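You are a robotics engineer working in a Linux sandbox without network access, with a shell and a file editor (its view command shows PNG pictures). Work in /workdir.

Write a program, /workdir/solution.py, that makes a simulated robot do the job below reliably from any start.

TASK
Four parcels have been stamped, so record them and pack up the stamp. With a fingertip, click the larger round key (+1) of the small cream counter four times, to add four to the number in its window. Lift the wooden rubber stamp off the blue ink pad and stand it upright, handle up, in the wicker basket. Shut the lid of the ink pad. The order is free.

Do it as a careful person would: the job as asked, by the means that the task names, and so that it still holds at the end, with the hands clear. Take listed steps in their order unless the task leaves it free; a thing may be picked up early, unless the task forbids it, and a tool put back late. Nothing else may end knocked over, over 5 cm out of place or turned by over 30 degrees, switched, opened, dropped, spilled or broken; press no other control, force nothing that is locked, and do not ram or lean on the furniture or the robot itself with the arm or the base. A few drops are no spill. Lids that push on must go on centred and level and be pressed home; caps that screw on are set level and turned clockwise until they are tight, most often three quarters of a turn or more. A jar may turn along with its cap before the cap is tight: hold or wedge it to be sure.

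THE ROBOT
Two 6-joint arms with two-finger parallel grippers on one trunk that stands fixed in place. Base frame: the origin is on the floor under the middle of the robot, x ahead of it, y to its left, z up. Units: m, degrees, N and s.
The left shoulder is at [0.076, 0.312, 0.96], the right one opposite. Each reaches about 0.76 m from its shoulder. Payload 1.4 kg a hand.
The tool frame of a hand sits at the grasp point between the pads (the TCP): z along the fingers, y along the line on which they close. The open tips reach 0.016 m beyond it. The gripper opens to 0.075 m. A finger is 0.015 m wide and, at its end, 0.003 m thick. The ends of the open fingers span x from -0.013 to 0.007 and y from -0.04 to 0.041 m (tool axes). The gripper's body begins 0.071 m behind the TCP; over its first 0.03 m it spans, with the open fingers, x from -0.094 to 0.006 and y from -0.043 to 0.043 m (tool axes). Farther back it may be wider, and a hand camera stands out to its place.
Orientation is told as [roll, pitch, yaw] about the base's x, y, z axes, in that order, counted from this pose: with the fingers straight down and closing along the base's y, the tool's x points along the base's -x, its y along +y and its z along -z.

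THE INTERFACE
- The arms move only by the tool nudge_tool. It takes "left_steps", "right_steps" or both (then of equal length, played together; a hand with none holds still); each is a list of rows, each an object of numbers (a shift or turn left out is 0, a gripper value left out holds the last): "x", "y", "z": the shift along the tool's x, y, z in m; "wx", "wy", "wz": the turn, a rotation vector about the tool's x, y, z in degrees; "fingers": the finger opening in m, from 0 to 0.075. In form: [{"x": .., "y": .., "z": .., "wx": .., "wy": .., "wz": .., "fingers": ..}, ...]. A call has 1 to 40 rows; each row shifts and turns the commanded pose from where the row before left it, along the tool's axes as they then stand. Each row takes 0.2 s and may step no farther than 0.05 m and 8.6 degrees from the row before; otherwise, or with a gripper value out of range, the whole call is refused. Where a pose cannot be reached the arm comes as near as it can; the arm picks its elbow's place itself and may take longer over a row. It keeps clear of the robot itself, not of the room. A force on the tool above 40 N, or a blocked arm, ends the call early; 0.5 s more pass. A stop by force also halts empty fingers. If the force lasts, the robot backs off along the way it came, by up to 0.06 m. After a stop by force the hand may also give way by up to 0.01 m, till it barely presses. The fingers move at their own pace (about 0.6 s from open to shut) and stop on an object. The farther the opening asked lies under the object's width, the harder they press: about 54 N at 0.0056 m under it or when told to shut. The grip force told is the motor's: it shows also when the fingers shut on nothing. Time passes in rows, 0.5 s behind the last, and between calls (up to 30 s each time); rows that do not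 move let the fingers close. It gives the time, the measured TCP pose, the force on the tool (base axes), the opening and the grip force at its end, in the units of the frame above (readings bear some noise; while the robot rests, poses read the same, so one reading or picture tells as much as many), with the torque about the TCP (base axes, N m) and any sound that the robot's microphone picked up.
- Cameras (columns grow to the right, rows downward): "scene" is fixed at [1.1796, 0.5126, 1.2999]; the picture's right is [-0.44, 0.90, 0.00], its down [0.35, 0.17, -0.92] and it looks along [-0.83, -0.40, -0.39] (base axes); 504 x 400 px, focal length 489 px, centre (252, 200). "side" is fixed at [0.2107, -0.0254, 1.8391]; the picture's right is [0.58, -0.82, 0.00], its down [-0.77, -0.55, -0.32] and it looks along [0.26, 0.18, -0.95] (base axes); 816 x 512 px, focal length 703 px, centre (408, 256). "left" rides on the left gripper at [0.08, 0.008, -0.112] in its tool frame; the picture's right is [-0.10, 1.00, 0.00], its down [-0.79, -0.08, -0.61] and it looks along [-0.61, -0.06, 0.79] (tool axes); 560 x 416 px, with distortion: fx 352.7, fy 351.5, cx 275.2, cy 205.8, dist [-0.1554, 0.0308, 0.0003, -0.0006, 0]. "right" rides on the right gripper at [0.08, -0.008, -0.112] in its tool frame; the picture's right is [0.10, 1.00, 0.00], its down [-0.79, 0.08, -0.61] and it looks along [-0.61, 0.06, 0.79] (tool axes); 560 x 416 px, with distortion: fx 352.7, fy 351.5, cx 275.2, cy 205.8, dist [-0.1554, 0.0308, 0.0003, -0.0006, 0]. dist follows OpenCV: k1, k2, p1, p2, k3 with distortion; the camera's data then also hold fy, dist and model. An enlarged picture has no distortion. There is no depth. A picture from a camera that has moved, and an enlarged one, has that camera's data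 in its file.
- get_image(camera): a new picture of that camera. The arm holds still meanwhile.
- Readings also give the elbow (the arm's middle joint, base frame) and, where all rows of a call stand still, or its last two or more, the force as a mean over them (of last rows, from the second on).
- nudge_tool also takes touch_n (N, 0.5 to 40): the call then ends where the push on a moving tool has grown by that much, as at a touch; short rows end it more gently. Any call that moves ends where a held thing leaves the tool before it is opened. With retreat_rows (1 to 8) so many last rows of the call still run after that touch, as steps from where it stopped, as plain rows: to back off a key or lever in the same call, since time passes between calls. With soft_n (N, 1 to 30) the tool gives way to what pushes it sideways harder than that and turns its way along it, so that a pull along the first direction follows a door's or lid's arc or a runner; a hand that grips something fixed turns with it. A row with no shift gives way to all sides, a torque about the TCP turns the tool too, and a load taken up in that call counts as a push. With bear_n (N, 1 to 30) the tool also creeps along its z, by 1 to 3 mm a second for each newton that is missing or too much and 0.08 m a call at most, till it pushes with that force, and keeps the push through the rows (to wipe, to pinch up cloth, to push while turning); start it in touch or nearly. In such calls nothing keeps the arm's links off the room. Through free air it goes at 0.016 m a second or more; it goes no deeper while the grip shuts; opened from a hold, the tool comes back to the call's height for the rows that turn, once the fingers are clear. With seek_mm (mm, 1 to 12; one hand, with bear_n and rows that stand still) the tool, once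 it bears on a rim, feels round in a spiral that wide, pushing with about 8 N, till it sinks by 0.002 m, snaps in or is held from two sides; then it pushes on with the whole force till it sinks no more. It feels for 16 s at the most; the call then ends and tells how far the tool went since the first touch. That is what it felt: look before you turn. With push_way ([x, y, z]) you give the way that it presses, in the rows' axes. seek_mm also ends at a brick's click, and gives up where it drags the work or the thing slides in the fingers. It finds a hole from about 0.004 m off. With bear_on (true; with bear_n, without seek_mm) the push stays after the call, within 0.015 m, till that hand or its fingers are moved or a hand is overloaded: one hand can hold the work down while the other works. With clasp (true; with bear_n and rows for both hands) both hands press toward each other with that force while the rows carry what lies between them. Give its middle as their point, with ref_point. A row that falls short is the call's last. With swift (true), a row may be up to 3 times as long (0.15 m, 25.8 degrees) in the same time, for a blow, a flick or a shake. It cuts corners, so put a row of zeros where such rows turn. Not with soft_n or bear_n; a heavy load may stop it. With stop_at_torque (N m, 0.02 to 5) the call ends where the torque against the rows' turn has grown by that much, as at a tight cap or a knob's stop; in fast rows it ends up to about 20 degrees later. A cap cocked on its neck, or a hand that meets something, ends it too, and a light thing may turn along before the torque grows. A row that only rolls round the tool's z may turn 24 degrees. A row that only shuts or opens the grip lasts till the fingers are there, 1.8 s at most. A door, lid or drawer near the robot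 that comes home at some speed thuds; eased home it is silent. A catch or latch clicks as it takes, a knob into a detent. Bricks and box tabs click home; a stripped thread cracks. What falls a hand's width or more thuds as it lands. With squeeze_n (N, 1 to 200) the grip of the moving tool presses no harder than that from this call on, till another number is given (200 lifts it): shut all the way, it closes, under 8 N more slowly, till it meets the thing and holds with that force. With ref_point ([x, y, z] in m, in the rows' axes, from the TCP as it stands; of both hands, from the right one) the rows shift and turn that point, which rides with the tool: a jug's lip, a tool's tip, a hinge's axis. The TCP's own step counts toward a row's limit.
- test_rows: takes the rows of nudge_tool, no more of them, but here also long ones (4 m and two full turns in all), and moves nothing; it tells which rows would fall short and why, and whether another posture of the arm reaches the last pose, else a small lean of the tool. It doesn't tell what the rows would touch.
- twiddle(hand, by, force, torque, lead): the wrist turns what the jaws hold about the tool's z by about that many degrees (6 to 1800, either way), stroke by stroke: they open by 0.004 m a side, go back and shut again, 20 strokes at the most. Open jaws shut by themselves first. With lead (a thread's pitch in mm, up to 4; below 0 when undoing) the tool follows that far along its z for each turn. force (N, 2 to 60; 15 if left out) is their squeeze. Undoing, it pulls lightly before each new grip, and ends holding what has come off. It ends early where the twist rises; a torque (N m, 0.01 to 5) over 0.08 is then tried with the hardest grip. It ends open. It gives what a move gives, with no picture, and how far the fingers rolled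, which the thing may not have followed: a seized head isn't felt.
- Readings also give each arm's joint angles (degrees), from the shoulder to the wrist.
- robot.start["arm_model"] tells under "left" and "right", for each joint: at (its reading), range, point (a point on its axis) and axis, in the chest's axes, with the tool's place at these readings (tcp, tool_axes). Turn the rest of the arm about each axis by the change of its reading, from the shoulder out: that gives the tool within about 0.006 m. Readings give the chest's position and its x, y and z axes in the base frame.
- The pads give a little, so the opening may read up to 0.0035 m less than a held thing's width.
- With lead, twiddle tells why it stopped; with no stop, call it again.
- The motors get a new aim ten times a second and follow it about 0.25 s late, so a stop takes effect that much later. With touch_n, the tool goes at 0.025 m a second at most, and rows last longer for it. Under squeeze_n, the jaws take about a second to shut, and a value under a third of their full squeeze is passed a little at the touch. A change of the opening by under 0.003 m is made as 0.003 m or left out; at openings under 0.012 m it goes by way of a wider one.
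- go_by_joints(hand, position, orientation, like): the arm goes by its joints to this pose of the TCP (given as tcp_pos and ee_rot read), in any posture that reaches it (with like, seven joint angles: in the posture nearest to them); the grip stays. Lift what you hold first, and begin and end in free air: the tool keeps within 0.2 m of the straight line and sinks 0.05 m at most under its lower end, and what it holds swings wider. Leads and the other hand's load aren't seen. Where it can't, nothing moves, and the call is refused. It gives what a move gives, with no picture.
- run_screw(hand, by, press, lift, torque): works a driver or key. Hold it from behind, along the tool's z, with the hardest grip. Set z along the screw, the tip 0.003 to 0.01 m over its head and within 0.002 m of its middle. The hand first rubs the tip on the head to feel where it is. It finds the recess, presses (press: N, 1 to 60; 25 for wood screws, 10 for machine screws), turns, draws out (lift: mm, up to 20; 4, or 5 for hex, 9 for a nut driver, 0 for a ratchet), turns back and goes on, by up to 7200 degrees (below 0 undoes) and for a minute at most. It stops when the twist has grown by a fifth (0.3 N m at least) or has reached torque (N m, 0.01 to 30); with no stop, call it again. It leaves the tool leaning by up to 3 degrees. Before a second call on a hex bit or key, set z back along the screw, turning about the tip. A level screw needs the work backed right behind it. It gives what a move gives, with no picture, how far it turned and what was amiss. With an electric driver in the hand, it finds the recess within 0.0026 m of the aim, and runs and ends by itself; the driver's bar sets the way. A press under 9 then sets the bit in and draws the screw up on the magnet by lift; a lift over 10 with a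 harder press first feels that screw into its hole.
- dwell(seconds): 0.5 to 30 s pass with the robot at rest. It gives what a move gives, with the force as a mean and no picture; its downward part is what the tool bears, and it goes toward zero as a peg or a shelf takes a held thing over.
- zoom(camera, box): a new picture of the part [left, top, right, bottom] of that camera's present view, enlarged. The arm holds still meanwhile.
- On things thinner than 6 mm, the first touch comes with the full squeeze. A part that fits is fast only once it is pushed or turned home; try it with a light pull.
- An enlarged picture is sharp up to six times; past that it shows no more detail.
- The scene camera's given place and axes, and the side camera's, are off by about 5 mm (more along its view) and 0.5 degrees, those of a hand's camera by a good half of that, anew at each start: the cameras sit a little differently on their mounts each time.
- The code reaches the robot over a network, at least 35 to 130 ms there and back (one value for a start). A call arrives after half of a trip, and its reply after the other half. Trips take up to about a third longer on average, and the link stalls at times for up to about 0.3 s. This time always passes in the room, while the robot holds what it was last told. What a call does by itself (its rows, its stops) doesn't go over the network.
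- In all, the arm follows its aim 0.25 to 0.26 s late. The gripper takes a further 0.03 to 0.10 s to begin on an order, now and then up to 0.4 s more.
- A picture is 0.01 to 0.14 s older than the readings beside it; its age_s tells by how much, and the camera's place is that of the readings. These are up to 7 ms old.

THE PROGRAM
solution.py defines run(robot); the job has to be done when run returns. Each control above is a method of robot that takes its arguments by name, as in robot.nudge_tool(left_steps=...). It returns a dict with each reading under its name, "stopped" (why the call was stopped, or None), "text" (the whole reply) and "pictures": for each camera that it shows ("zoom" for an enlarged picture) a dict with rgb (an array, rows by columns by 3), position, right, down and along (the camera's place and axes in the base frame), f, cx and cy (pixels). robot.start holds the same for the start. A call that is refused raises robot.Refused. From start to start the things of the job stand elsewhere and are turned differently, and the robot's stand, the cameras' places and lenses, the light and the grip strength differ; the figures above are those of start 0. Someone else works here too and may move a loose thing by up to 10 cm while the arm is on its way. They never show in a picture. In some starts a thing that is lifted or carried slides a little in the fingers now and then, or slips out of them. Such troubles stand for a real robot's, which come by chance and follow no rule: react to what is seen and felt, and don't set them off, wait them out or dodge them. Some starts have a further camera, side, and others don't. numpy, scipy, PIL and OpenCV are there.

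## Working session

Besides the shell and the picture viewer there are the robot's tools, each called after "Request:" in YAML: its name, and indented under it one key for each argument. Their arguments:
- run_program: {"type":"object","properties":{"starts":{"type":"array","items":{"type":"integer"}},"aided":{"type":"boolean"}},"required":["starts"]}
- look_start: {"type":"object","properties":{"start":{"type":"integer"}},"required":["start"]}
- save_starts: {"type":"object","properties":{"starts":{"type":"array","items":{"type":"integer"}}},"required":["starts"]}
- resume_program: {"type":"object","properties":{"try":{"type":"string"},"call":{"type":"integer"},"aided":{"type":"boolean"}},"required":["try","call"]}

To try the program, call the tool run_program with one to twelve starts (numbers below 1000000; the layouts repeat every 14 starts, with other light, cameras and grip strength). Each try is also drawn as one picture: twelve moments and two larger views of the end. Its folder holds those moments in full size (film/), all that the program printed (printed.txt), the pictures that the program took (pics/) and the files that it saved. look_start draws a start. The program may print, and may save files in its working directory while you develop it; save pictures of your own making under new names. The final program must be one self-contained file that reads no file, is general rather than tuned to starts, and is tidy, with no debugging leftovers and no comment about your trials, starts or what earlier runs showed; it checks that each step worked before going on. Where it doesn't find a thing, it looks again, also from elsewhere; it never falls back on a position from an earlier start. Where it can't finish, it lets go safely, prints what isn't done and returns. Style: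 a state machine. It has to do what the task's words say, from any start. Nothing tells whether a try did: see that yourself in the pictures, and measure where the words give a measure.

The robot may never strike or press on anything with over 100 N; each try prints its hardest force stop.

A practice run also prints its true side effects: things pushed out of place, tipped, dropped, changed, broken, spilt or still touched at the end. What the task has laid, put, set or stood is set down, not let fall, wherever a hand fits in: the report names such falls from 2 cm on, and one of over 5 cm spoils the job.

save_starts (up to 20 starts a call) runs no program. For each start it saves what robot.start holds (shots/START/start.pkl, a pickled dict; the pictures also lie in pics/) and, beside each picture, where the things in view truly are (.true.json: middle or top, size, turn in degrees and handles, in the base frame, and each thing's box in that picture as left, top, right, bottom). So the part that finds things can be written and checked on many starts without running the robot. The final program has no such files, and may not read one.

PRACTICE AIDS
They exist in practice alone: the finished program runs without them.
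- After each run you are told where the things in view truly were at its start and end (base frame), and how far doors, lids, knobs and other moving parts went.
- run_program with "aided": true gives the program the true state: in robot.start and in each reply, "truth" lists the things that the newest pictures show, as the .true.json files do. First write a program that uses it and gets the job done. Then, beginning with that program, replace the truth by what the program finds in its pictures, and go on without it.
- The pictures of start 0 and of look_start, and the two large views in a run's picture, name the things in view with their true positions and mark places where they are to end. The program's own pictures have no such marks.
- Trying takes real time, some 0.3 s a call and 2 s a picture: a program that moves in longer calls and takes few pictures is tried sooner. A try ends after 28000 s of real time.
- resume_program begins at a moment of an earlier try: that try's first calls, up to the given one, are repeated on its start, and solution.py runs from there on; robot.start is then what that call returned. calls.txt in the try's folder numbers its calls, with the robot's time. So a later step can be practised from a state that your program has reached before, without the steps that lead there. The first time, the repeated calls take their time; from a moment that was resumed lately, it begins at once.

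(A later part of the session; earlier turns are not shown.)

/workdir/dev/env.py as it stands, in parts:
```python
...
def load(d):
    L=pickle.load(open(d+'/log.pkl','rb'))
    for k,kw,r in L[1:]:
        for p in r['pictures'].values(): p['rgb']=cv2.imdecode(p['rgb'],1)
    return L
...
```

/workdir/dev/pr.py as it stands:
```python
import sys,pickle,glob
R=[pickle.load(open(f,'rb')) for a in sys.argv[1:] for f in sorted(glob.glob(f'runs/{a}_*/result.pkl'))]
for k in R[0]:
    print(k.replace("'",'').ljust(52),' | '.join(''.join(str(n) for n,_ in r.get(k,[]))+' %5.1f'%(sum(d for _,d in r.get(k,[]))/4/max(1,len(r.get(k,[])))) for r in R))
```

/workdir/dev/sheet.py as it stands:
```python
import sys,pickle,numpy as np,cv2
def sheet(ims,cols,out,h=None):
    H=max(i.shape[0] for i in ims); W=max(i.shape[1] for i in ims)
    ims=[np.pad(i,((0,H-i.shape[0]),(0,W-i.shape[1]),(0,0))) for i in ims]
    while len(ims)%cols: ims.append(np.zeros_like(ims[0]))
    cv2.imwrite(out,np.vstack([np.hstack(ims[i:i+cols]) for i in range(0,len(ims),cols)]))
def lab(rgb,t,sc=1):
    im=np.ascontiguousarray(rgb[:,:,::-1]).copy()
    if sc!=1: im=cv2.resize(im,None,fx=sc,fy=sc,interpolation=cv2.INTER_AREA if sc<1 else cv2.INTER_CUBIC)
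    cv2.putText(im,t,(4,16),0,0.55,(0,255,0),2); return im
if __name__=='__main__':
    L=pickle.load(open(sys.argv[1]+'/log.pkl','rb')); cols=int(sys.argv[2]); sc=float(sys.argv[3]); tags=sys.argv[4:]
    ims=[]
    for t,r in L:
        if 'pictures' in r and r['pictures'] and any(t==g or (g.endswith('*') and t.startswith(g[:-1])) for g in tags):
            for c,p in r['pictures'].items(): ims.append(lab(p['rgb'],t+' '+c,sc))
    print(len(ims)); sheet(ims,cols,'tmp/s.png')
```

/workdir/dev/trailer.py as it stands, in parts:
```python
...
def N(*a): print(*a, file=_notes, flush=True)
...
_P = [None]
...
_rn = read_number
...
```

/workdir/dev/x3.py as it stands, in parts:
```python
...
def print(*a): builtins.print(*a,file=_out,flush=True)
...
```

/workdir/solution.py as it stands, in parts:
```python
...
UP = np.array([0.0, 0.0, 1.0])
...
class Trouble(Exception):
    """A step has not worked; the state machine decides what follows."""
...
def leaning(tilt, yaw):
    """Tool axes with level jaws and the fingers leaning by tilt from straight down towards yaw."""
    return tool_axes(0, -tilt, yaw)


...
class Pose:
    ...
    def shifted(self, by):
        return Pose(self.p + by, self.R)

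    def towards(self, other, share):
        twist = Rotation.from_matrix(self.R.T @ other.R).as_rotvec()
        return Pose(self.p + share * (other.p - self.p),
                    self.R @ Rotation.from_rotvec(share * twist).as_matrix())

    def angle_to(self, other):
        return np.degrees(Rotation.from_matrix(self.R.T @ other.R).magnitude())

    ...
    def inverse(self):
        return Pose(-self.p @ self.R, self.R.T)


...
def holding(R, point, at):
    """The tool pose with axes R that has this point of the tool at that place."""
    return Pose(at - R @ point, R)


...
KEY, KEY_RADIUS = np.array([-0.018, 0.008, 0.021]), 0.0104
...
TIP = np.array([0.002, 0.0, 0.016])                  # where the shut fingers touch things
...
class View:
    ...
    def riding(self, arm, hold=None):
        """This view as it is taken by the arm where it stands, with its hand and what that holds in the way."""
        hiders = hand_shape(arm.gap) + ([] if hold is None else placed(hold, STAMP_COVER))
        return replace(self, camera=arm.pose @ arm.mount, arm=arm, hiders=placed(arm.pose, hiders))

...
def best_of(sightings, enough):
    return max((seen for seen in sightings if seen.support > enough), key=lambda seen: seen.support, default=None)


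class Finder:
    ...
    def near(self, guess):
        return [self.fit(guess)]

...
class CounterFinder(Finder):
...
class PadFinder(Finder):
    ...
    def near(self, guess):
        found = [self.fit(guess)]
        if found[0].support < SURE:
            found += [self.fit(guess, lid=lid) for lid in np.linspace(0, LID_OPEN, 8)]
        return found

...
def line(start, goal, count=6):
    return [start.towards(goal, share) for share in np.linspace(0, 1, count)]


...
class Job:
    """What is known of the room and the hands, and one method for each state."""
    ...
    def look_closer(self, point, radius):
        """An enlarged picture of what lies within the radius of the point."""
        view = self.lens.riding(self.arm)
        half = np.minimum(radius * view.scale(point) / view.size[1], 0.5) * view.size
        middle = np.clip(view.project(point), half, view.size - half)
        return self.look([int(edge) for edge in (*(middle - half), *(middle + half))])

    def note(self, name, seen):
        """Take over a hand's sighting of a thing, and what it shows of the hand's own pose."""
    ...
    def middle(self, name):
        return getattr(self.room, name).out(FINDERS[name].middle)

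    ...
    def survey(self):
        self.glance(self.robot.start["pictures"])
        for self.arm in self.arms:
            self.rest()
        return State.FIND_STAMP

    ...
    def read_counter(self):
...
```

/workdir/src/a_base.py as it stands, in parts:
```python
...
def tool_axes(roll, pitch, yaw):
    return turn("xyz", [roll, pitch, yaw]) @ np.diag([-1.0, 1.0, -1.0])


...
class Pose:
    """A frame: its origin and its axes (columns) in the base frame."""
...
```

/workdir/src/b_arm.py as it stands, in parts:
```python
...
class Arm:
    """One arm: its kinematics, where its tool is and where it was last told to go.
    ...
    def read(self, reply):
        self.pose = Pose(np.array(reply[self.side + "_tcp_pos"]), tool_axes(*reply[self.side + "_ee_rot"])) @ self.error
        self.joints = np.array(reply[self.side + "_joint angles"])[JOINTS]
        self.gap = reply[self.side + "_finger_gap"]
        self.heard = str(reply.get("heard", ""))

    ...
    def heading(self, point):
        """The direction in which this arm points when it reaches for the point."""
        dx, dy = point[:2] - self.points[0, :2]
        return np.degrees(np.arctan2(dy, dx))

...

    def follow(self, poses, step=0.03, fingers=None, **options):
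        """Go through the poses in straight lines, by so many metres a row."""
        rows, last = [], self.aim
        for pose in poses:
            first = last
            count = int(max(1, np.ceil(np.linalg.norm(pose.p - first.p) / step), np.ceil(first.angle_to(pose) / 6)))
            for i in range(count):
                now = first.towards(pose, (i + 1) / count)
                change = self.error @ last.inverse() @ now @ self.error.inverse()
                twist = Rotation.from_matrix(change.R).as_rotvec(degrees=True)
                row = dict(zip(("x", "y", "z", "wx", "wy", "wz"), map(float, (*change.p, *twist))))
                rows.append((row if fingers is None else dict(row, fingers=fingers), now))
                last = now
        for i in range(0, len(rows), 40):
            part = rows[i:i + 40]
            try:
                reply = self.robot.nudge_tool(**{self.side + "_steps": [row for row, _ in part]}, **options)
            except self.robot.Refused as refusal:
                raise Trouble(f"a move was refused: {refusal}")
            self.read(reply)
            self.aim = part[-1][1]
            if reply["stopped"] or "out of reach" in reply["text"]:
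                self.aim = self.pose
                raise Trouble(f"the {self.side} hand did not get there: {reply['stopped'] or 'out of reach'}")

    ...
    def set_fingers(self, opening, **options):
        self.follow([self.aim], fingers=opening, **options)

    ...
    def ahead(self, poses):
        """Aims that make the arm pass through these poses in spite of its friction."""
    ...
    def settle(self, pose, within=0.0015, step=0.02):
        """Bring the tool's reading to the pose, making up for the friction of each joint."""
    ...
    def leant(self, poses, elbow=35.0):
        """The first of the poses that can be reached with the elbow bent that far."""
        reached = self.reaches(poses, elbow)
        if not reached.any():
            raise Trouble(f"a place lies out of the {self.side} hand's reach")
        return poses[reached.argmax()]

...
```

```bash
cd /workdir && python3 - <<'E'
import glob,collections
C=collections.Counter()
for f in glob.glob('runs/017_*/notes.txt'):
    for l in open(f):
        if l.startswith('RESULT'):
            w=l.split(); mode,d,tr=w[1],w[2],w[3:]
            if mode=='ramp': k='heard in ramp' if tr else 'not heard in ramp'
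            else:
                steps=[t for t in tr if t!='click']
                k='empty' if not steps else ('noclick' if '*' not in steps[-1] else 'stepped')
                if 'click' in tr: k+='+click in release'
                if mode=='step0' and k=='stepped': k+=' '+steps[-1]
            C[mode,k,d]+=1
for k in sorted(C): print(k,C[k])
E
sed -n 1,12p runs/017_start0/calls.txt | cut -c1-200; grep -h "RESULT step " runs/017_start{3,100,104}/notes.txt | head -50
```

```text
('ramp', 'heard in ramp', '0') 1
('ramp', 'heard in ramp', '1') 86
('ramp', 'not heard in ramp', '0') 6
('ramp', 'not heard in ramp', '1') 24
('ramp', 'not heard in ramp', '2') 3
('step', 'empty', '1') 35
('step', 'empty', '2') 1
('step', 'noclick', '0') 5
('step', 'stepped', '1') 79
('step0', 'empty', '0') 2
('step0', 'empty', '1') 32
('step0', 'empty', '2') 2
('step0', 'noclick', '0') 7
('step0', 'stepped 0.5*', '0') 10
('step0', 'stepped 0.6*', '0') 7
('step0', 'stepped 0.6*', '1') 3
('step0', 'stepped 0.7*', '1') 9
('step0', 'stepped 0.8*', '1') 10
('step0', 'stepped 0.9*', '1') 13
('step0', 'stepped 1.0*', '1') 8
('step0', 'stepped 1.1*', '1') 9
('step0', 'stepped 1.2*', '1') 8
1 5.3 s nudge_tool
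2 9.1 s nudge_tool
3 9.8 s nudge_tool
4 13.7 s nudge_tool
5 13.8 s get_image
6 15.8 s nudge_tool
7 15.8 s get_image
8 16.9 s nudge_tool
9 17.0 s zoom
10 22.8 s nudge_tool
11 24.2 s nudge_tool
12 25.0 s nudge_tool
RESULT step 1 -0.0 -0.0 -0.0 -0.0 -0.0 0.4 0.7* 
RESULT step 1 -0.0 -0.0 -0.0 -0.0 0.1 0.5* 
RESULT step 1 -0.0 -0.0 -0.0 0.1 0.6* 
RESULT step 1 -0.0 -0.0 -0.0 -0.0 0.3 1.1* 
RESULT step 1 -0.0 -0.0 -0.0 -0.0 0.3 1.2* 
RESULT step 1 -0.0 -0.0 0.2 0.2 0.5* 
RESULT step 1 -0.0 0.1 0.1 0.6* 
RESULT step 1 0.0 0.8* 
RESULT step 1 0.1 0.4 1.0* 
RESULT step 1 0.2 1.1* 
RESULT step 1 0.5 1.1* 
RESULT step 1 -0.0 -0.0 -0.0 -0.0 0.5* 
RESULT step 1 -0.0 0.1 0.1 0.9* 
RESULT step 1 -0.0 -0.0 -0.0 0.5* 
RESULT step 1 -0.0 -0.0 -0.0 0.3 0.7* 
RESULT step 1 -0.0 -0.0 0.2 0.6* 
RESULT step 1 -0.0 -0.0 -0.0 0.6* 
RESULT step 1 -0.0 0.0 0.5 1.2* 
RESULT step 1 
RESULT step 1 0.2 0.6* 
RESULT step 1 -0.0 -0.0 -0.0 -0.0 0.2 0.6* 
RESULT step 1 -0.0 0.3 1.1* 
RESULT step 1 0.2 0.5* 
RESULT step 1 0.1 0.4 1.2* 
RESULT step 1 
RESULT step 1 -0.0 -0.0 0.2 0.6* 
RESULT step 1 -0.0 -0.0 0.2 0.9* 
RESULT step 1 
RESULT step 1 
RESULT step 1 
RESULT step 1 
RESULT step 1 
RESULT step 1 
RESULT step 1 
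RESULT step 1 
RESULT step 1 
RESULT step 1 
RESULT step 1 
RESULT step 1 
RESULT step 1 
RESULT step 1 -0.0 0.3 0.4 1.2* 
RESULT step 1 -0.0 0.1 0.3 0.7* 
RESULT step 1 
RESULT step 1 -0.0 -0.0 -0.0 -0.0 -0.0 -0.0 0.2 0.4 1.2* 
RESULT step 1 0.3 0.7* 
RESULT step 1 -0.0 0.5 1.0* 
RESULT step 1 0.8* 
RESULT step 1 -0.0 -0.0 -0.0 -0.0 0.7* 
RESULT step 1 -0.0 -0.0 -0.0 -0.0 0.4 1.0* 
RESULT step 1 
```

```bash
cd /workdir
cat > dev/a1.py <<'E'
exec(open('dev/env.py').read())
for d in sys.argv[1:]:
    L=pickle.load(open(d+'/log.pkl','rb')); s=L[0][2]
    for side in ('left','right'):
        aim=Pose(np.array(s[side+'_tcp_pos']),tool_axes(*s[side+'_ee_rot'])); out=[]
        for i,(k,kw,r) in enumerate(L[1:],1):
            for row in kw.get(side+'_steps',[]):
                aim=aim@Pose(np.array([row[c] for c in 'xyz']),Rotation.from_rotvec([row[c] for c in ('wx','wy','wz')],degrees=True).as_matrix())
            if side+'_steps' in kw:
                p=Pose(np.array(r[side+'_tcp_pos']),tool_axes(*r[side+'_ee_rot']))
                out.append((i,*((p.p-aim.p)*1000),*Rotation.from_matrix(p.R@aim.R.T).as_rotvec(degrees=True)))
        out=np.array(out); print(d,side); 
        for o in out[::max(1,len(out)//14)]: print(o.round(1))
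E
python3 dev/a1.py runs/016_start107 runs/017_start105 runs/011_start100
```

```text
runs/016_start107 left
[ 1.   1.4 -0.9 -0.8  0.1  0.5  0.1]
[23.   0.7  0.7  6.2 -0.  -0.2  0.4]
[40.   1.   0.3 11.8 -0.  -0.3  0.4]
[57.   1.5  0.1 13.4 -0.1 -0.4  0.4]
[74.   2.2 -0.1  6.4 -0.1 -0.5  0.4]
[91.   2.1  0.  13.  -0.1 -0.4  0.4]
[108.    2.8   0.1   7.6  -0.1  -0.5   0.4]
[125.    3.2   0.3  14.4  -0.1  -0.5   0.4]
[142.    3.5  -1.1   7.3  -0.1  -0.6   0.3]
[159.    3.6  -0.3  12.4  -0.1  -0.6   0.3]
[176.    4.   -1.7   8.3  -0.3  -0.7   0.2]
[193.    4.5  -0.4   4.2  -0.2  -0.6   0.3]
[210.    4.4  -1.1  16.8  -0.3  -0.7   0.3]
[226.    5.   -0.7   4.6  -0.3  -0.7   0.3]
[243.    3.9  -0.8  10.   -0.2  -0.4   0.3]
runs/016_start107 right
[ 2.  -1.2 -0.9  0.8 -0.2  0.3  0. ]
[ 3.  -1.2 -1.1  0.8 -0.2  0.3 -0.1]
runs/017_start105 left
[ 1.   0.4  0.  -0.4  0.3  0.5  0.4]
[ 8.  -3.6  0.7  2.   0.5  0.2 -0. ]
[13.   1.   0.   3.1  0.1 -0.2 -0.1]
[16.   1.8 -0.1  5.8  0.1 -0.4 -0.1]
[20.   1.5 -0.6  4.3 -0.1 -0.5 -0.1]
[25.   2.  -0.6  4.4 -0.2 -0.8  0. ]
[29.   2.8  0.9  4.   0.1 -0.4  0.1]
[32.  -1.6 -0.2 -8.4  0.1  0.7 -0. ]
[36.  -1.7 -1.5 -3.4  0.1  0.5 -0. ]
[40.   2.8 -1.9  4.3  0.  -0.4 -0.2]
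[43.   2.8 -1.9  5.3  0.  -0.4 -0.2]
[47.  -3.5 -1.5 -5.7 -0.2  0.9  0.2]
[51.  -1.9  0.1 -7.7  0.1  0.6  0.1]
[56.   2.8  0.1  3.2  0.  -0.3  0. ]
[59.   4.  -0.4  4.4 -0.  -0.6  0. ]
runs/017_start105 right
[ 2.  -0.3  0.2 -1.  -0.1  0.3 -0.2]
[ 3.  -0.3  0.3 -1.  -0.1  0.3 -0.2]
runs/011_start100 left
[ 1.  -0.1  1.3 -0.  -0.   0.4  0.3]
[43.  -4.2 -0.4  1.   0.   0.2 -0.4]
[45.  -0.5 -1.8  4.6  0.2 -0.4 -0.4]
[47.  -4.8  0.6  0.3 -0.   0.4 -0.1]
[49.  -3.  -0.1  0.6  0.1  0.1 -0. ]
[50.  -2.3 -1.1  1.5 -0.2  0.  -0.2]
[52.  -3.5 -0.3 -7.5  0.2  1.2 -0. ]
[53.   3.3 -0.1 -2.7  0.1  0.1  0.2]
[55.  -3.4 -1.5  2.7 -0.3  0.4 -0. ]
[57.  -3.3 -0.4 -7.3 -0.   1.   0.1]
[58.   0.5 -0.2 -3.2 -0.1  0.3  0.1]
[60.  -4.5 -1.4  0.3 -0.3  0.4 -0.3]
[62.  -2.8 -1.  -7.6 -0.2  1.1  0.1]
[63.   1.8  0.7 -2.5 -0.1  0.3  0.1]
[65.   2.  -0.1 -0.4 -0.   0.2  0.3]
runs/011_start100 right
[ 2.   1.9  0.8  0.2 -0.2  0.6  0.2]
[ 5.  -2.3  2.   0.2 -0.2  0.3  0.3]
[ 9.   1.1  0.2  5.   0.1 -0.5 -0.1]
[13.   1.8 -1.2  4.7  0.3 -0.3 -0.2]
[15.  -2.2 -2.6 -0.  -0.   0.3 -0. ]
[18.  -0.9 -1.1 -7.8 -0.2  1.1 -0.1]
[21.  -0.5  2.   3.7 -0.  -0.3  0.4]
[24.   1.1 -0.1  4.2 -0.2 -0.5  0. ]
[27.   1.1  0.4  9.9  0.  -0.4  0.2]
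[29.  -0.5 -1.1 -5.   0.2  0.9  0.1]
[32.  -1.   0.8  0.5  0.3  0.3 -0.2]
[35.  -1.1  0.1  3.1 -0.1 -0.3 -0.1]
[38.   2.9  1.6 13.9  0.5 -0.4 -0.1]
[40.  -3.3  1.  -6.3 -0.8  1.  -0.4]
```

```bash
cd /workdir && cat > dev/a2.py <<'E'
exec(open('dev/env.py').read())
L=pickle.load(open('runs/016_start107/log.pkl','rb')); s=L[0][2]; side='left'
for nd,na in ((9,9),(5,9),(4,9),(4,2),(4,1),(9,1)):
    aim=Pose(np.array(s[side+'_tcp_pos']),tool_axes(*s[side+'_ee_rot'])); out=[]
    for i,(k,kw,r) in enumerate(L[1:],1):
        for row in kw.get(side+'_steps',[]):
            aim=aim@Pose(np.round([row[c] for c in 'xyz'],nd),Rotation.from_rotvec(np.round([row[c] for c in ('wx','wy','wz')],na),degrees=True).as_matrix())
        if side+'_steps' in kw and i in (34,60,95,128,164,208,249):
            p=Pose(np.array(r[side+'_tcp_pos']),tool_axes(*r[side+'_ee_rot']))
            out.append(((p.p-aim.p)*1000).round(1).tolist()+[round(Rotation.from_matrix(p.R@aim.R.T).as_rotvec(degrees=True)[1],2)])
    print(nd,na,out)
print(L[20][1],L[40][1])
for i in (34,60,95,128,164,208,249): print(L[i][2]['left_tcp_pos'],L[i][2]['left_ee_rot'])
E
python3 dev/a2.py; grep -A3 "RESULT" runs/017_start0/notes.txt | cut -c1-130| head -30; grep "l counter" runs/017_start0/notes.txt | awk 'NR%14==1' | cut -c1-150
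```

```text
9 9 [[0.8, 0.3, 15.6, np.float64(-0.3)], [1.6, 0.1, 16.3, np.float64(-0.4)], [2.2, 0.0, 16.9, np.float64(-0.49)], [3.1, -0.1, 17.2, np.float64(-0.49)], [3.7, -0.3, 17.1, np.float64(-0.56)], [4.3, -1.0, 17.6, np.float64(-0.65)], [4.0, -0.7, 15.2, np.float64(-0.46)]]
5 9 [[0.8, 0.2, 15.6, np.float64(-0.3)], [1.6, 0.1, 16.3, np.float64(-0.4)], [2.3, -0.0, 17.0, np.float64(-0.49)], [3.2, -0.1, 17.3, np.float64(-0.49)], [3.9, -0.3, 17.3, np.float64(-0.56)], [4.5, -0.9, 17.8, np.float64(-0.65)], [4.3, -0.6, 15.5, np.float64(-0.46)]]
4 9 [[0.2, 0.9, 15.7, np.float64(-0.3)], [0.7, 0.8, 16.4, np.float64(-0.4)], [1.0, 0.8, 16.9, np.float64(-0.49)], [1.5, 0.8, 17.2, np.float64(-0.49)], [1.8, 0.7, 17.0, np.float64(-0.56)], [1.9, 0.2, 17.5, np.float64(-0.65)], [1.3, 0.5, 15.0, np.float64(-0.46)]]
4 2 [[0.2, 1.0, 15.7, np.float64(-0.33)], [0.8, 0.9, 16.3, np.float64(-0.43)], [1.0, 0.9, 16.9, np.float64(-0.53)], [1.6, 0.9, 17.1, np.float64(-0.53)], [1.8, 0.8, 17.0, np.float64(-0.59)], [2.0, 0.3, 17.4, np.float64(-0.69)], [1.3, 0.7, 14.9, np.float64(-0.5)]]
4 1 [[0.6, -0.5, 16.7, np.float64(-0.23)], [1.2, -0.7, 17.3, np.float64(-0.33)], [1.4, -0.6, 17.9, np.float64(-0.42)], [2.0, -0.6, 18.1, np.float64(-0.42)], [2.2, -0.7, 18.0, np.float64(-0.49)], [2.4, -1.3, 18.4, np.float64(-0.58)], [1.7, -0.8, 16.0, np.float64(-0.39)]]
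9 1 [[1.2, -1.1, 16.6, np.float64(-0.23)], [2.0, -1.3, 17.3, np.float64(-0.33)], [2.6, -1.4, 17.9, np.float64(-0.42)], [3.5, -1.5, 18.2, np.float64(-0.42)], [4.1, -1.7, 18.1, np.float64(-0.49)], [4.7, -2.4, 18.6, np.float64(-0.58)], [4.4, -2.1, 16.2, np.float64(-0.39)]]
{'left_steps': [{'x': 0.00013572834272926673, 'y': 7.80218554238246e-06, 'z': 0.0009907153692563688, 'wx': -1.5510148588149386e-17, 'wy': -9.73188488822389e-17, 'wz': 1.212372206934678e-16}]} {'left_steps': [{'x': -0.00010858267418331277, 'y': -6.241748433921863e-06, 'z': -0.0007925722954051459, 'wx': -1.5510148588149386e-17, 'wy': -9.73188488822389e-17, 'wz': 1.212372206934678e-16}]}
[0.4928, 0.1635, 0.8148] [-0.4, -8.1, -17.4]
[0.4936, 0.1633, 0.8149] [-0.4, -8.2, -17.4]
[0.4942, 0.1632, 0.8149] [-0.4, -8.3, -17.4]
[0.4951, 0.1631, 0.8148] [-0.4, -8.3, -17.5]
[0.4957, 0.1629, 0.8149] [-0.5, -8.4, -17.5]
[0.4963, 0.1622, 0.8148] [-0.5, -8.5, -17.5]
[0.496, 0.1625, 0.8148] [-0.5, -8.3, -17.5]
RESULT step 1 -0.0 0.6* 
  21 l counter sup 0.93 [560.1 202.2 780. ] yaw -0  err [ 0.3 -0.   0.9] [-2.   1.5  0.6] tip-key [ 1.4  0.4 16.8]
  24 l counter sup 0.97 [561.3 203.2 780. ] yaw -0  err [0.7 0.  2.6] [-1.8  1.   0.5] tip-key [-1.8  0.3 67.9]
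RESULT ramp 1 click
  26 l counter sup 0.92 [560.  202.6 780. ] yaw -0  err [ 0.1 -0.   0.6] [-2.   1.6  0.6] tip-key [ 0.9  0.3 14.5]
  29 l counter sup 0.97 [560.6 202.3 780. ] yaw -0  err [0.7 0.  2.9] [-1.8  1.   0.5] tip-key [-0.9  0.3 68.9]
RESULT step0 0 
  35 l counter sup 0.93 [559.5 201.5 780. ] yaw -0  err [ 0.4 -0.   1.9] [-2.   1.7  0.6] tip-key [-0.   1.3 14.1]
  45 l counter sup 0.97 [560.8 202.2 780. ] yaw -0  err [0.6 0.  2.7] [-1.8  1.   0.5] tip-key [-2.2  0.7 68.3]
RESULT step 1 -0.0 -0.0 -0.0 0.4 0.4 0.5 0.8* 
  47 l counter sup 0.92 [559.8 202.1 780. ] yaw -0  err [ 0.1 -0.1  0.9] [-2.1  1.6  0.6] tip-key [ 1.3  0.5 16.7]
  50 l counter sup 0.97 [560.9 202.9 780. ] yaw -0  err [ 0.4 -0.   2.2] [-1.9  0.9  0.6] tip-key [-1.9  0.2 67.3]
RESULT ramp 1 click
  52 l counter sup 0.92 [560.1 203.2 780. ] yaw -0  err [ 0.  -0.1  0.7] [-2.1  1.6  0.6] tip-key [ 0.8  0.2 15.9]
  55 l counter sup 0.97 [560.4 204.1 780. ] yaw -0  err [0.5 0.  2.7] [-1.9  1.   0.6] tip-key [-2.3  0.4 67.6]
RESULT step0 1 
  57 l counter sup 0.93 [559.3 203.6 780. ] yaw 0  err [-0.1 -0.1  0.7] [-2.   1.6  0.6] tip-key [ 1.2  0.8 16.7]
  64 l counter sup 0.97 [560.3 204.1 780. ] yaw -0  err [ 0.4 -0.   2.6] [-1.9  1.   0.6] tip-key [-3.1  0.9 68.6]
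RESULT step 1 -0.0 0.1 0.4 1.1* 
  66 l counter sup 0.92 [559.3 202.9 780. ] yaw -0  err [-0.2 -0.1  0.4] [-2.   1.6  0.6] tip-key [ 1.6  0.8 15.6]
  69 l counter sup 0.98 [560.3 203.5 780. ] yaw -0  err [ 0.3 -0.   2.6] [-2.   1.   0.6] tip-key [-3.4  1.  66.4]
RESULT ramp 1 click
  71 l counter sup 0.93 [559.1 203.5 780. ] yaw 0  err [-0.3 -0.1  0.6] [-2.   1.7  0.6] tip-key [-0.1  1.5 15.8]
  76 l counter sup 0.98 [560.1 202.1 780. ] yaw -0  err [0.5 0.  3.9] [-1.9  1.2  0.6] tip-key [-1.9  0.9 68.2]
RESULT step0 0 0.5 0.5* 
  82 l counter sup 0.92 [558.8 201.1 780. ] yaw -0  err [-0.1 -0.1  1.5] [-1.9  1.8  0.5] tip-key [-1.1  1.8 12.3]
  85 l counter sup 0.98 [560.  201.6 780. ] yaw -0  err [ 0.1 -0.   2.6] [-1.9  1.   0.6] tip-key [-1.5  1.1 69.3]
RESULT step 1 
  87 l counter sup 0.93 [559.  202.2 780. ] yaw -0  err [-0.3 -0.1  0.8] [-2.   1.6  0.6] tip-key [ 0.9  1.2 14.7]
  90 l counter sup 0.97 [560.5 203.  780. ] yaw -0  err [ 0.1 -0.   2.8] [-1.9  1.   0.6] tip-key [-2.5  0.9 66.9]
  5 l counter sup 0.79 [558.7 195.4 780. ] yaw -0  err [0.3 0.  1.1] [-0.4  1.3  0.1] tip-key [-41.9   3.3 197. ]
  55 l counter sup 0.97 [560.4 204.1 780. ] yaw -0  err [0.5 0.  2.7] [-1.9  1.   0.6] tip-key [-2.3  0.4 67.6]
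  108 l counter sup 0.98 [560.2 202.6 780. ] yaw -0  err [ 0.1 -0.   2.8] [-1.9  1.   0.6] tip-key [-2.7  1.4 68.1]
  162 l counter sup 0.92 [558.1 200.9 780. ] yaw 0  err [-0.5 -0.1  1.8] [-1.9  1.6  0.6] tip-key [ 2.9  1.5 10.7]
  227 l counter sup 0.98 [558.8 203.5 780. ] yaw 0  err [-0.5 -0.1  2.5] [-1.9  1.   0.6] tip-key [-3.5  0.6 63.1]
  293 l counter sup 0.91 [557.5 201.7 780. ] yaw 1  err [-0.8 -0.1  2.2] [-1.8  1.7  0.5] tip-key [-2.4  2.6 10.3]
  366 l counter sup 0.93 [556.7 202.3 780. ] yaw 1  err [-1.3 -0.1  0.9] [-1.9  1.8  0.5] tip-key [-2.5  1.  12.2]
  427 l counter sup 0.97 [558.5 204.4 780. ] yaw 1  err [-1.1 -0.   2.9] [-2.1  0.9  0.6] tip-key [-4.2  0.7 62.7]
  498 l counter sup 0.97 [558.3 204.3 780. ] yaw 1  err [-1.3  0.   2.7] [-2.   1.   0.6] tip-key [-3.7  1.9 63.9]
  570 l counter sup 0.97 [556.6 204.9 780. ] yaw 1  err [-1.1  0.1  3.8] [-2.   1.4  0.5] tip-key [-3.6  0.7 62. ]
  642 l counter sup 0.97 [556. 205. 780.] yaw 1  err [-1.5  0.1  3. ] [-2.2  1.1  0.6] tip-key [-4.9  1.  60.7]
  714 l counter sup 0.92 [552.6 206.2 780. ] yaw 2  err [-2.1  0.   1.1] [-1.9  1.7  0.5] tip-key [-5.2  1.6  9.8]
```

```bash
cd /workdir && cat > dev/drift_mode.py <<'E'

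def _run(robot):
    job = Job(robot); job.survey(); arm = job.arm = job.arms[0]
    arm.go(Pose(np.array([0.45, 0.25, 0.9]), leaning(13, -10)))
    def go(rows):
        for i in range(0, len(rows), 39): r = robot.nudge_tool(left_steps=rows[i:i + 39])
        return r
    last = [None]
    def probe(name):
        r = go([dict(x=0.02, y=0.02, z=-0.02, wx=3, wy=3), dict(wx=-3, wy=-3), dict(x=-0.01, y=-0.01, z=0.01), dict(x=-0.01, y=-0.01, z=0.01), {}])
        v = np.array([*np.multiply(r['left_tcp_pos'], 1000), *r['left_ee_rot']])
        if last[0] is not None: print(name, (v - last[0]).round(1))
        last[0] = v
    probe(''); probe('none'); probe('none')
    go([dict(x=.00014), dict(x=.00014), dict(x=-.00028)] * 78); probe('4dec')
    go([dict(x=.0014), dict(x=.0014), dict(x=-.0028)] * 26); probe('3dec')
    go([dict(wy=.14), dict(wy=.14), dict(wy=-.28)] * 26); probe('ang1')
    go([dict(wy=.014), dict(wy=.014), dict(wy=-.028)] * 78); probe('ang2')
    for i in range(30): go([dict(z=.002)]); go([dict(z=-.002)])
    probe('calls 2mm')
    for i in range(6):
        for j in range(8): go([dict(z=.001)])
        go([dict(z=-.008)])
    probe('calls 1mm x8, -8')
    for i in range(10): go([dict(z=-.048), dict(z=-.032)]); go([dict(z=.02)] * 4)
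    probe('fast up')
    for i in range(30): go([{}])
    probe('still')
    for i in range(4): robot.get_image(camera='left'); go([{}])
    probe('pictures')
E
cat src/*.py dev/trailer.py dev/drift_mode.py > solution.py
```

```text
(no output)
```

Request:
run_program:
  starts: [105]

```text
start 105: the program ran to its end; ended at 308 s after 203 calls; force stops 0; side effects: none; picture: runs/018_start105/film.png
truly, at the start (base frame, m): row key of the counter middle [0.442, 0.258, 0.8], slid to -0.0 (shut 0.0, open 0.002); rubber stamp middle [0.43, -0.016, 0.831], turned -90.0 degrees; work basket top [0.427, -0.334, 0.788], turned 94.0 degrees; lid of the ink pad middle [0.481, -0.016, 0.822], turned to 105.1 degrees (shut 0.0, open 180.0); zero key of the counter middle [0.436, 0.234, 0.8], slid to -0.0 (shut 0.0, open 0.002); row counter middle [0.46, 0.25, 0.79], turned -90.0 degrees; work basket middle [0.427, -0.334, 0.83], turned 94.0 degrees; ink pad middle [0.43, -0.016, 0.786], turned -90.0 degrees
truly, at the end (base frame, m): row key of the counter middle [0.442, 0.258, 0.8], slid to -0.0 (shut 0.0, open 0.002); rubber stamp middle [0.43, -0.016, 0.831], turned -90.0 degrees; work basket top [0.427, -0.334, 0.788], turned 94.0 degrees; lid of the ink pad middle [0.481, -0.016, 0.822], turned to 105.1 degrees (shut 0.0, open 180.0); zero key of the counter middle [0.436, 0.234, 0.8], slid to -0.0 (shut 0.0, open 0.002); row counter middle [0.46, 0.25, 0.79], turned -90.0 degrees; work basket middle [0.427, -0.334, 0.83], turned 94.0 degrees; ink pad middle [0.43, -0.016, 0.786], turned -90.0 degrees; slack turn of waxed cord middle [0.736, 0.155, 0.798]; spool of waxed cord middle [0.745, 0.106, 0.815], turned 153.0 degrees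; ball of ladder ribbon middle [0.713, 0.004, 0.833], turned 75.0 degrees; button blank middle [0.65, 0.57, 0.785], turned -90.0 degrees; wrapped ball of striped viscose middle [0.806, 0.064, 0.835], turned 73.0 degrees; button blank middle [0.685, 0.57, 0.785], turned -90.0 degrees; spool of braided cord middle [0.858, 0.169, 0.826], turned 97.0 degrees; needle gauge middle [0.8, 0.48, 0.782], turned -90.0 degrees
truly, parts that move: row key of the counter slides from 0 (shut) to 2 (open) mm: -0 at the start, -0 to -0 on the way, -0 at the end; lid of the ink pad turns from 0 (shut) to 180 (open) degrees: 105.1 at the start, 105.1 to 105.1 on the way, 105.1 at the end; zero key of the counter slides from 0 (shut) to 2 (open) mm: -0 at the start, -0 to -0 on the way, -0 at the end; lever of the button press turns from 0 (shut) to 62 (open) degrees: -0 at the start, -0 to -0 on the way, -0 at the end
none [0.2 2.  2.1 0.  0.3 0.2]
none [-0.5 -0.3 -2.3  0.  -0.1  0. ]
4dec [ 8.2 -2.8  2.6 -0.1  0.1  0.2]
3dec [ 0.1  0.8 -0.1  0.  -0.3  0. ]
ang1 [ 0.8  0.  -0.4  0.   0.4 -0.2]
ang2 [-1.3 -1.   0.1  0.  -1.1  0.1]
calls 2mm [0.  0.5 0.  0.  0.1 0.1]
calls 1mm x8, -8 [ 0.6  0.8  1.8  0.3  0.1 -0.1]
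fast up [-0.4  0.5 -0.6 -0.4  0.   0. ]
still [ 0.6 -0.5 -0.4  0.1 -0.1 -0.2]
pictures [-0.6 -2.4 -0.8  0.  -0.1  0. ]
```

```bash
cd /workdir && python3 dev/pr.py 017 | cut -c1-230; python3 - <<'E'
s=open('/workdir/src/b_arm.py').read()
old=s[s.index("        rows, last = [], self.aim\n"):s.index("        for i in range(0, len(rows), 40):")]
new='''        rows, last = [], self.aim
        for first, pose in zip([self.aim] + poses, poses):
            count = int(max(1, np.ceil(np.linalg.norm(pose.p - first.p) / step), np.ceil(first.angle_to(pose) / 6)))
            for i in range(count):
                row, last = self.row(last, first.towards(pose, (i + 1) / count))
                rows.append((row if fingers is None else dict(row, fingers=fingers), last))
'''
s=s.replace(old,new)
s=s.replace('''    def follow(self, poses''','''    def row(self, start, goal):
        """The row from start to goal, in the 0.1 mm and 0.01 degrees that the robot takes, and where it truly leads."""
        change = self.error @ start.inverse() @ goal @ self.error.inverse()
        shift, twist = change.p.round(4), Rotation.from_matrix(change.R).as_rotvec(degrees=True).round(2)
        change = Pose(shift, Rotation.from_rotvec(twist, degrees=True).as_matrix())
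        return (dict(zip(("x", "y", "z", "wx", "wy", "wz"), map(float, (*shift, *twist)))),
                start @ self.error.inverse() @ change @ self.error)

    def follow(self, poses''')
open('/workdir/src/b_arm.py','w').write(s)
E
cat > dev/press_mode.py <<'E'

def _run(robot):
    job = Job(robot); job.survey(); job.read_counter(); arm, room = job.arm, job.room
    arm.set_fingers(0.0, squeeze_n=20)
    def now(): return _P[0].T['row key of the counter']['now'] * 1000
    R = {}
    def look(r):
        view = job.look_closer(job.middle("counter"), r)
        if not job.note("counter", best_of(CounterFinder(view, room).near(room.counter), 0.7)): raise Trouble('lost')
        return view
    number = job.number
    try:
      for rep in range(20):
        for mode in ('step', 'ramp1.5 7', 'ramp1 9'):
            key = room.counter.out(KEY); start = room.counter.p
            axes = arm.leant([holding(leaning(tilt, arm.heading(key)), TIP, key + 0.08 * UP) for tilt in range(13, 50, 3)], 25.0).R
            def tip(h): return holding(axes, TIP, key + h * UP)
            trace = []
            for _ in range(3):
                arm.settle(tip(0.018), within=0.002, step=0.015)
                if any(r.get('heard') for _, _, r in _LOG[-3:]) and _LOG[-4][0] != 'zoom' and _LOG[-3][0] != 'zoom' and _LOG[-2][0] != 'zoom': trace.append('EARLY')
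                look(0.05); key = room.counter.out(KEY)
                if np.linalg.norm((arm.pose.out(TIP) - key)[:2]) < 0.003: break
            if mode != 'step':
                deep = arm.ahead([tip(-0.001 * float(mode.split()[1]))])[0]
                count = int(np.linalg.norm(deep.p - arm.aim.p) * 1000 / float(mode.split()[0][4:])) + 2
                arm.follow(line(arm.aim, deep, min(count, 37))[1:] + [deep, deep.shifted(0.048 * UP), tip(0.085)], step=0.049); trace.append(arm.heard)
            else:
                arm.follow(arm.ahead([tip(0.004)]), step=0.0015)
                for i in range(12):
                    if 'click' in arm.heard: break
                    arm.go(arm.aim.shifted(-0.0015 * UP)); trace.append('%.1f%s' % (now(), '*' if arm.heard else ''))
                deep = arm.aim.shifted(-0.003 * UP)
                arm.follow(line(arm.aim, deep, 3)[1:] + [deep, deep.shifted(0.048 * UP), tip(0.085)], step=0.049); trace.append(arm.heard)
            view = look(0.055); n = _rn(view.riding(arm), room.counter)
            d = 9 if n is None or number is None else n - number; number = n
            R.setdefault(mode, []).append((d, (room.counter.p - start)[0] * 4000))
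            N('RESULT', mode, d, *trace)
    finally:
        _pk.dump(R, open('result.pkl', 'wb')); del _LOG[60:]
        print({k: ''.join(str(d) for d, _ in v) for k, v in R.items()})
E
cat src/*.py dev/trailer.py dev/press_mode.py > solution.py
```

```text
step                                                 11111111111111111111  -0.3 | 11111111111111111111  -0.1 | 11111111111112111110   0.0 | 11111111111111101000  -0.1 | 11111111111111111111  -0.2 | 11111111111111111111  -0.1
ramp                                                 11112111111111111111  -0.1 | 11111111111111111111  -0.6 | 11111111111111111110  -0.3 | 11111111121111100000  -0.1 | 11111111011112111111   0.1 | 11111111111111111111  -0.3
step0                                                01011011111111111111  -0.1 | 11111111111111112111  -0.1 | 11111011011111011010  -0.0 | 10101020000111000000  -0.0 | 01111111111110111111  -0.1 | 11101111111111101101  -0.1
```

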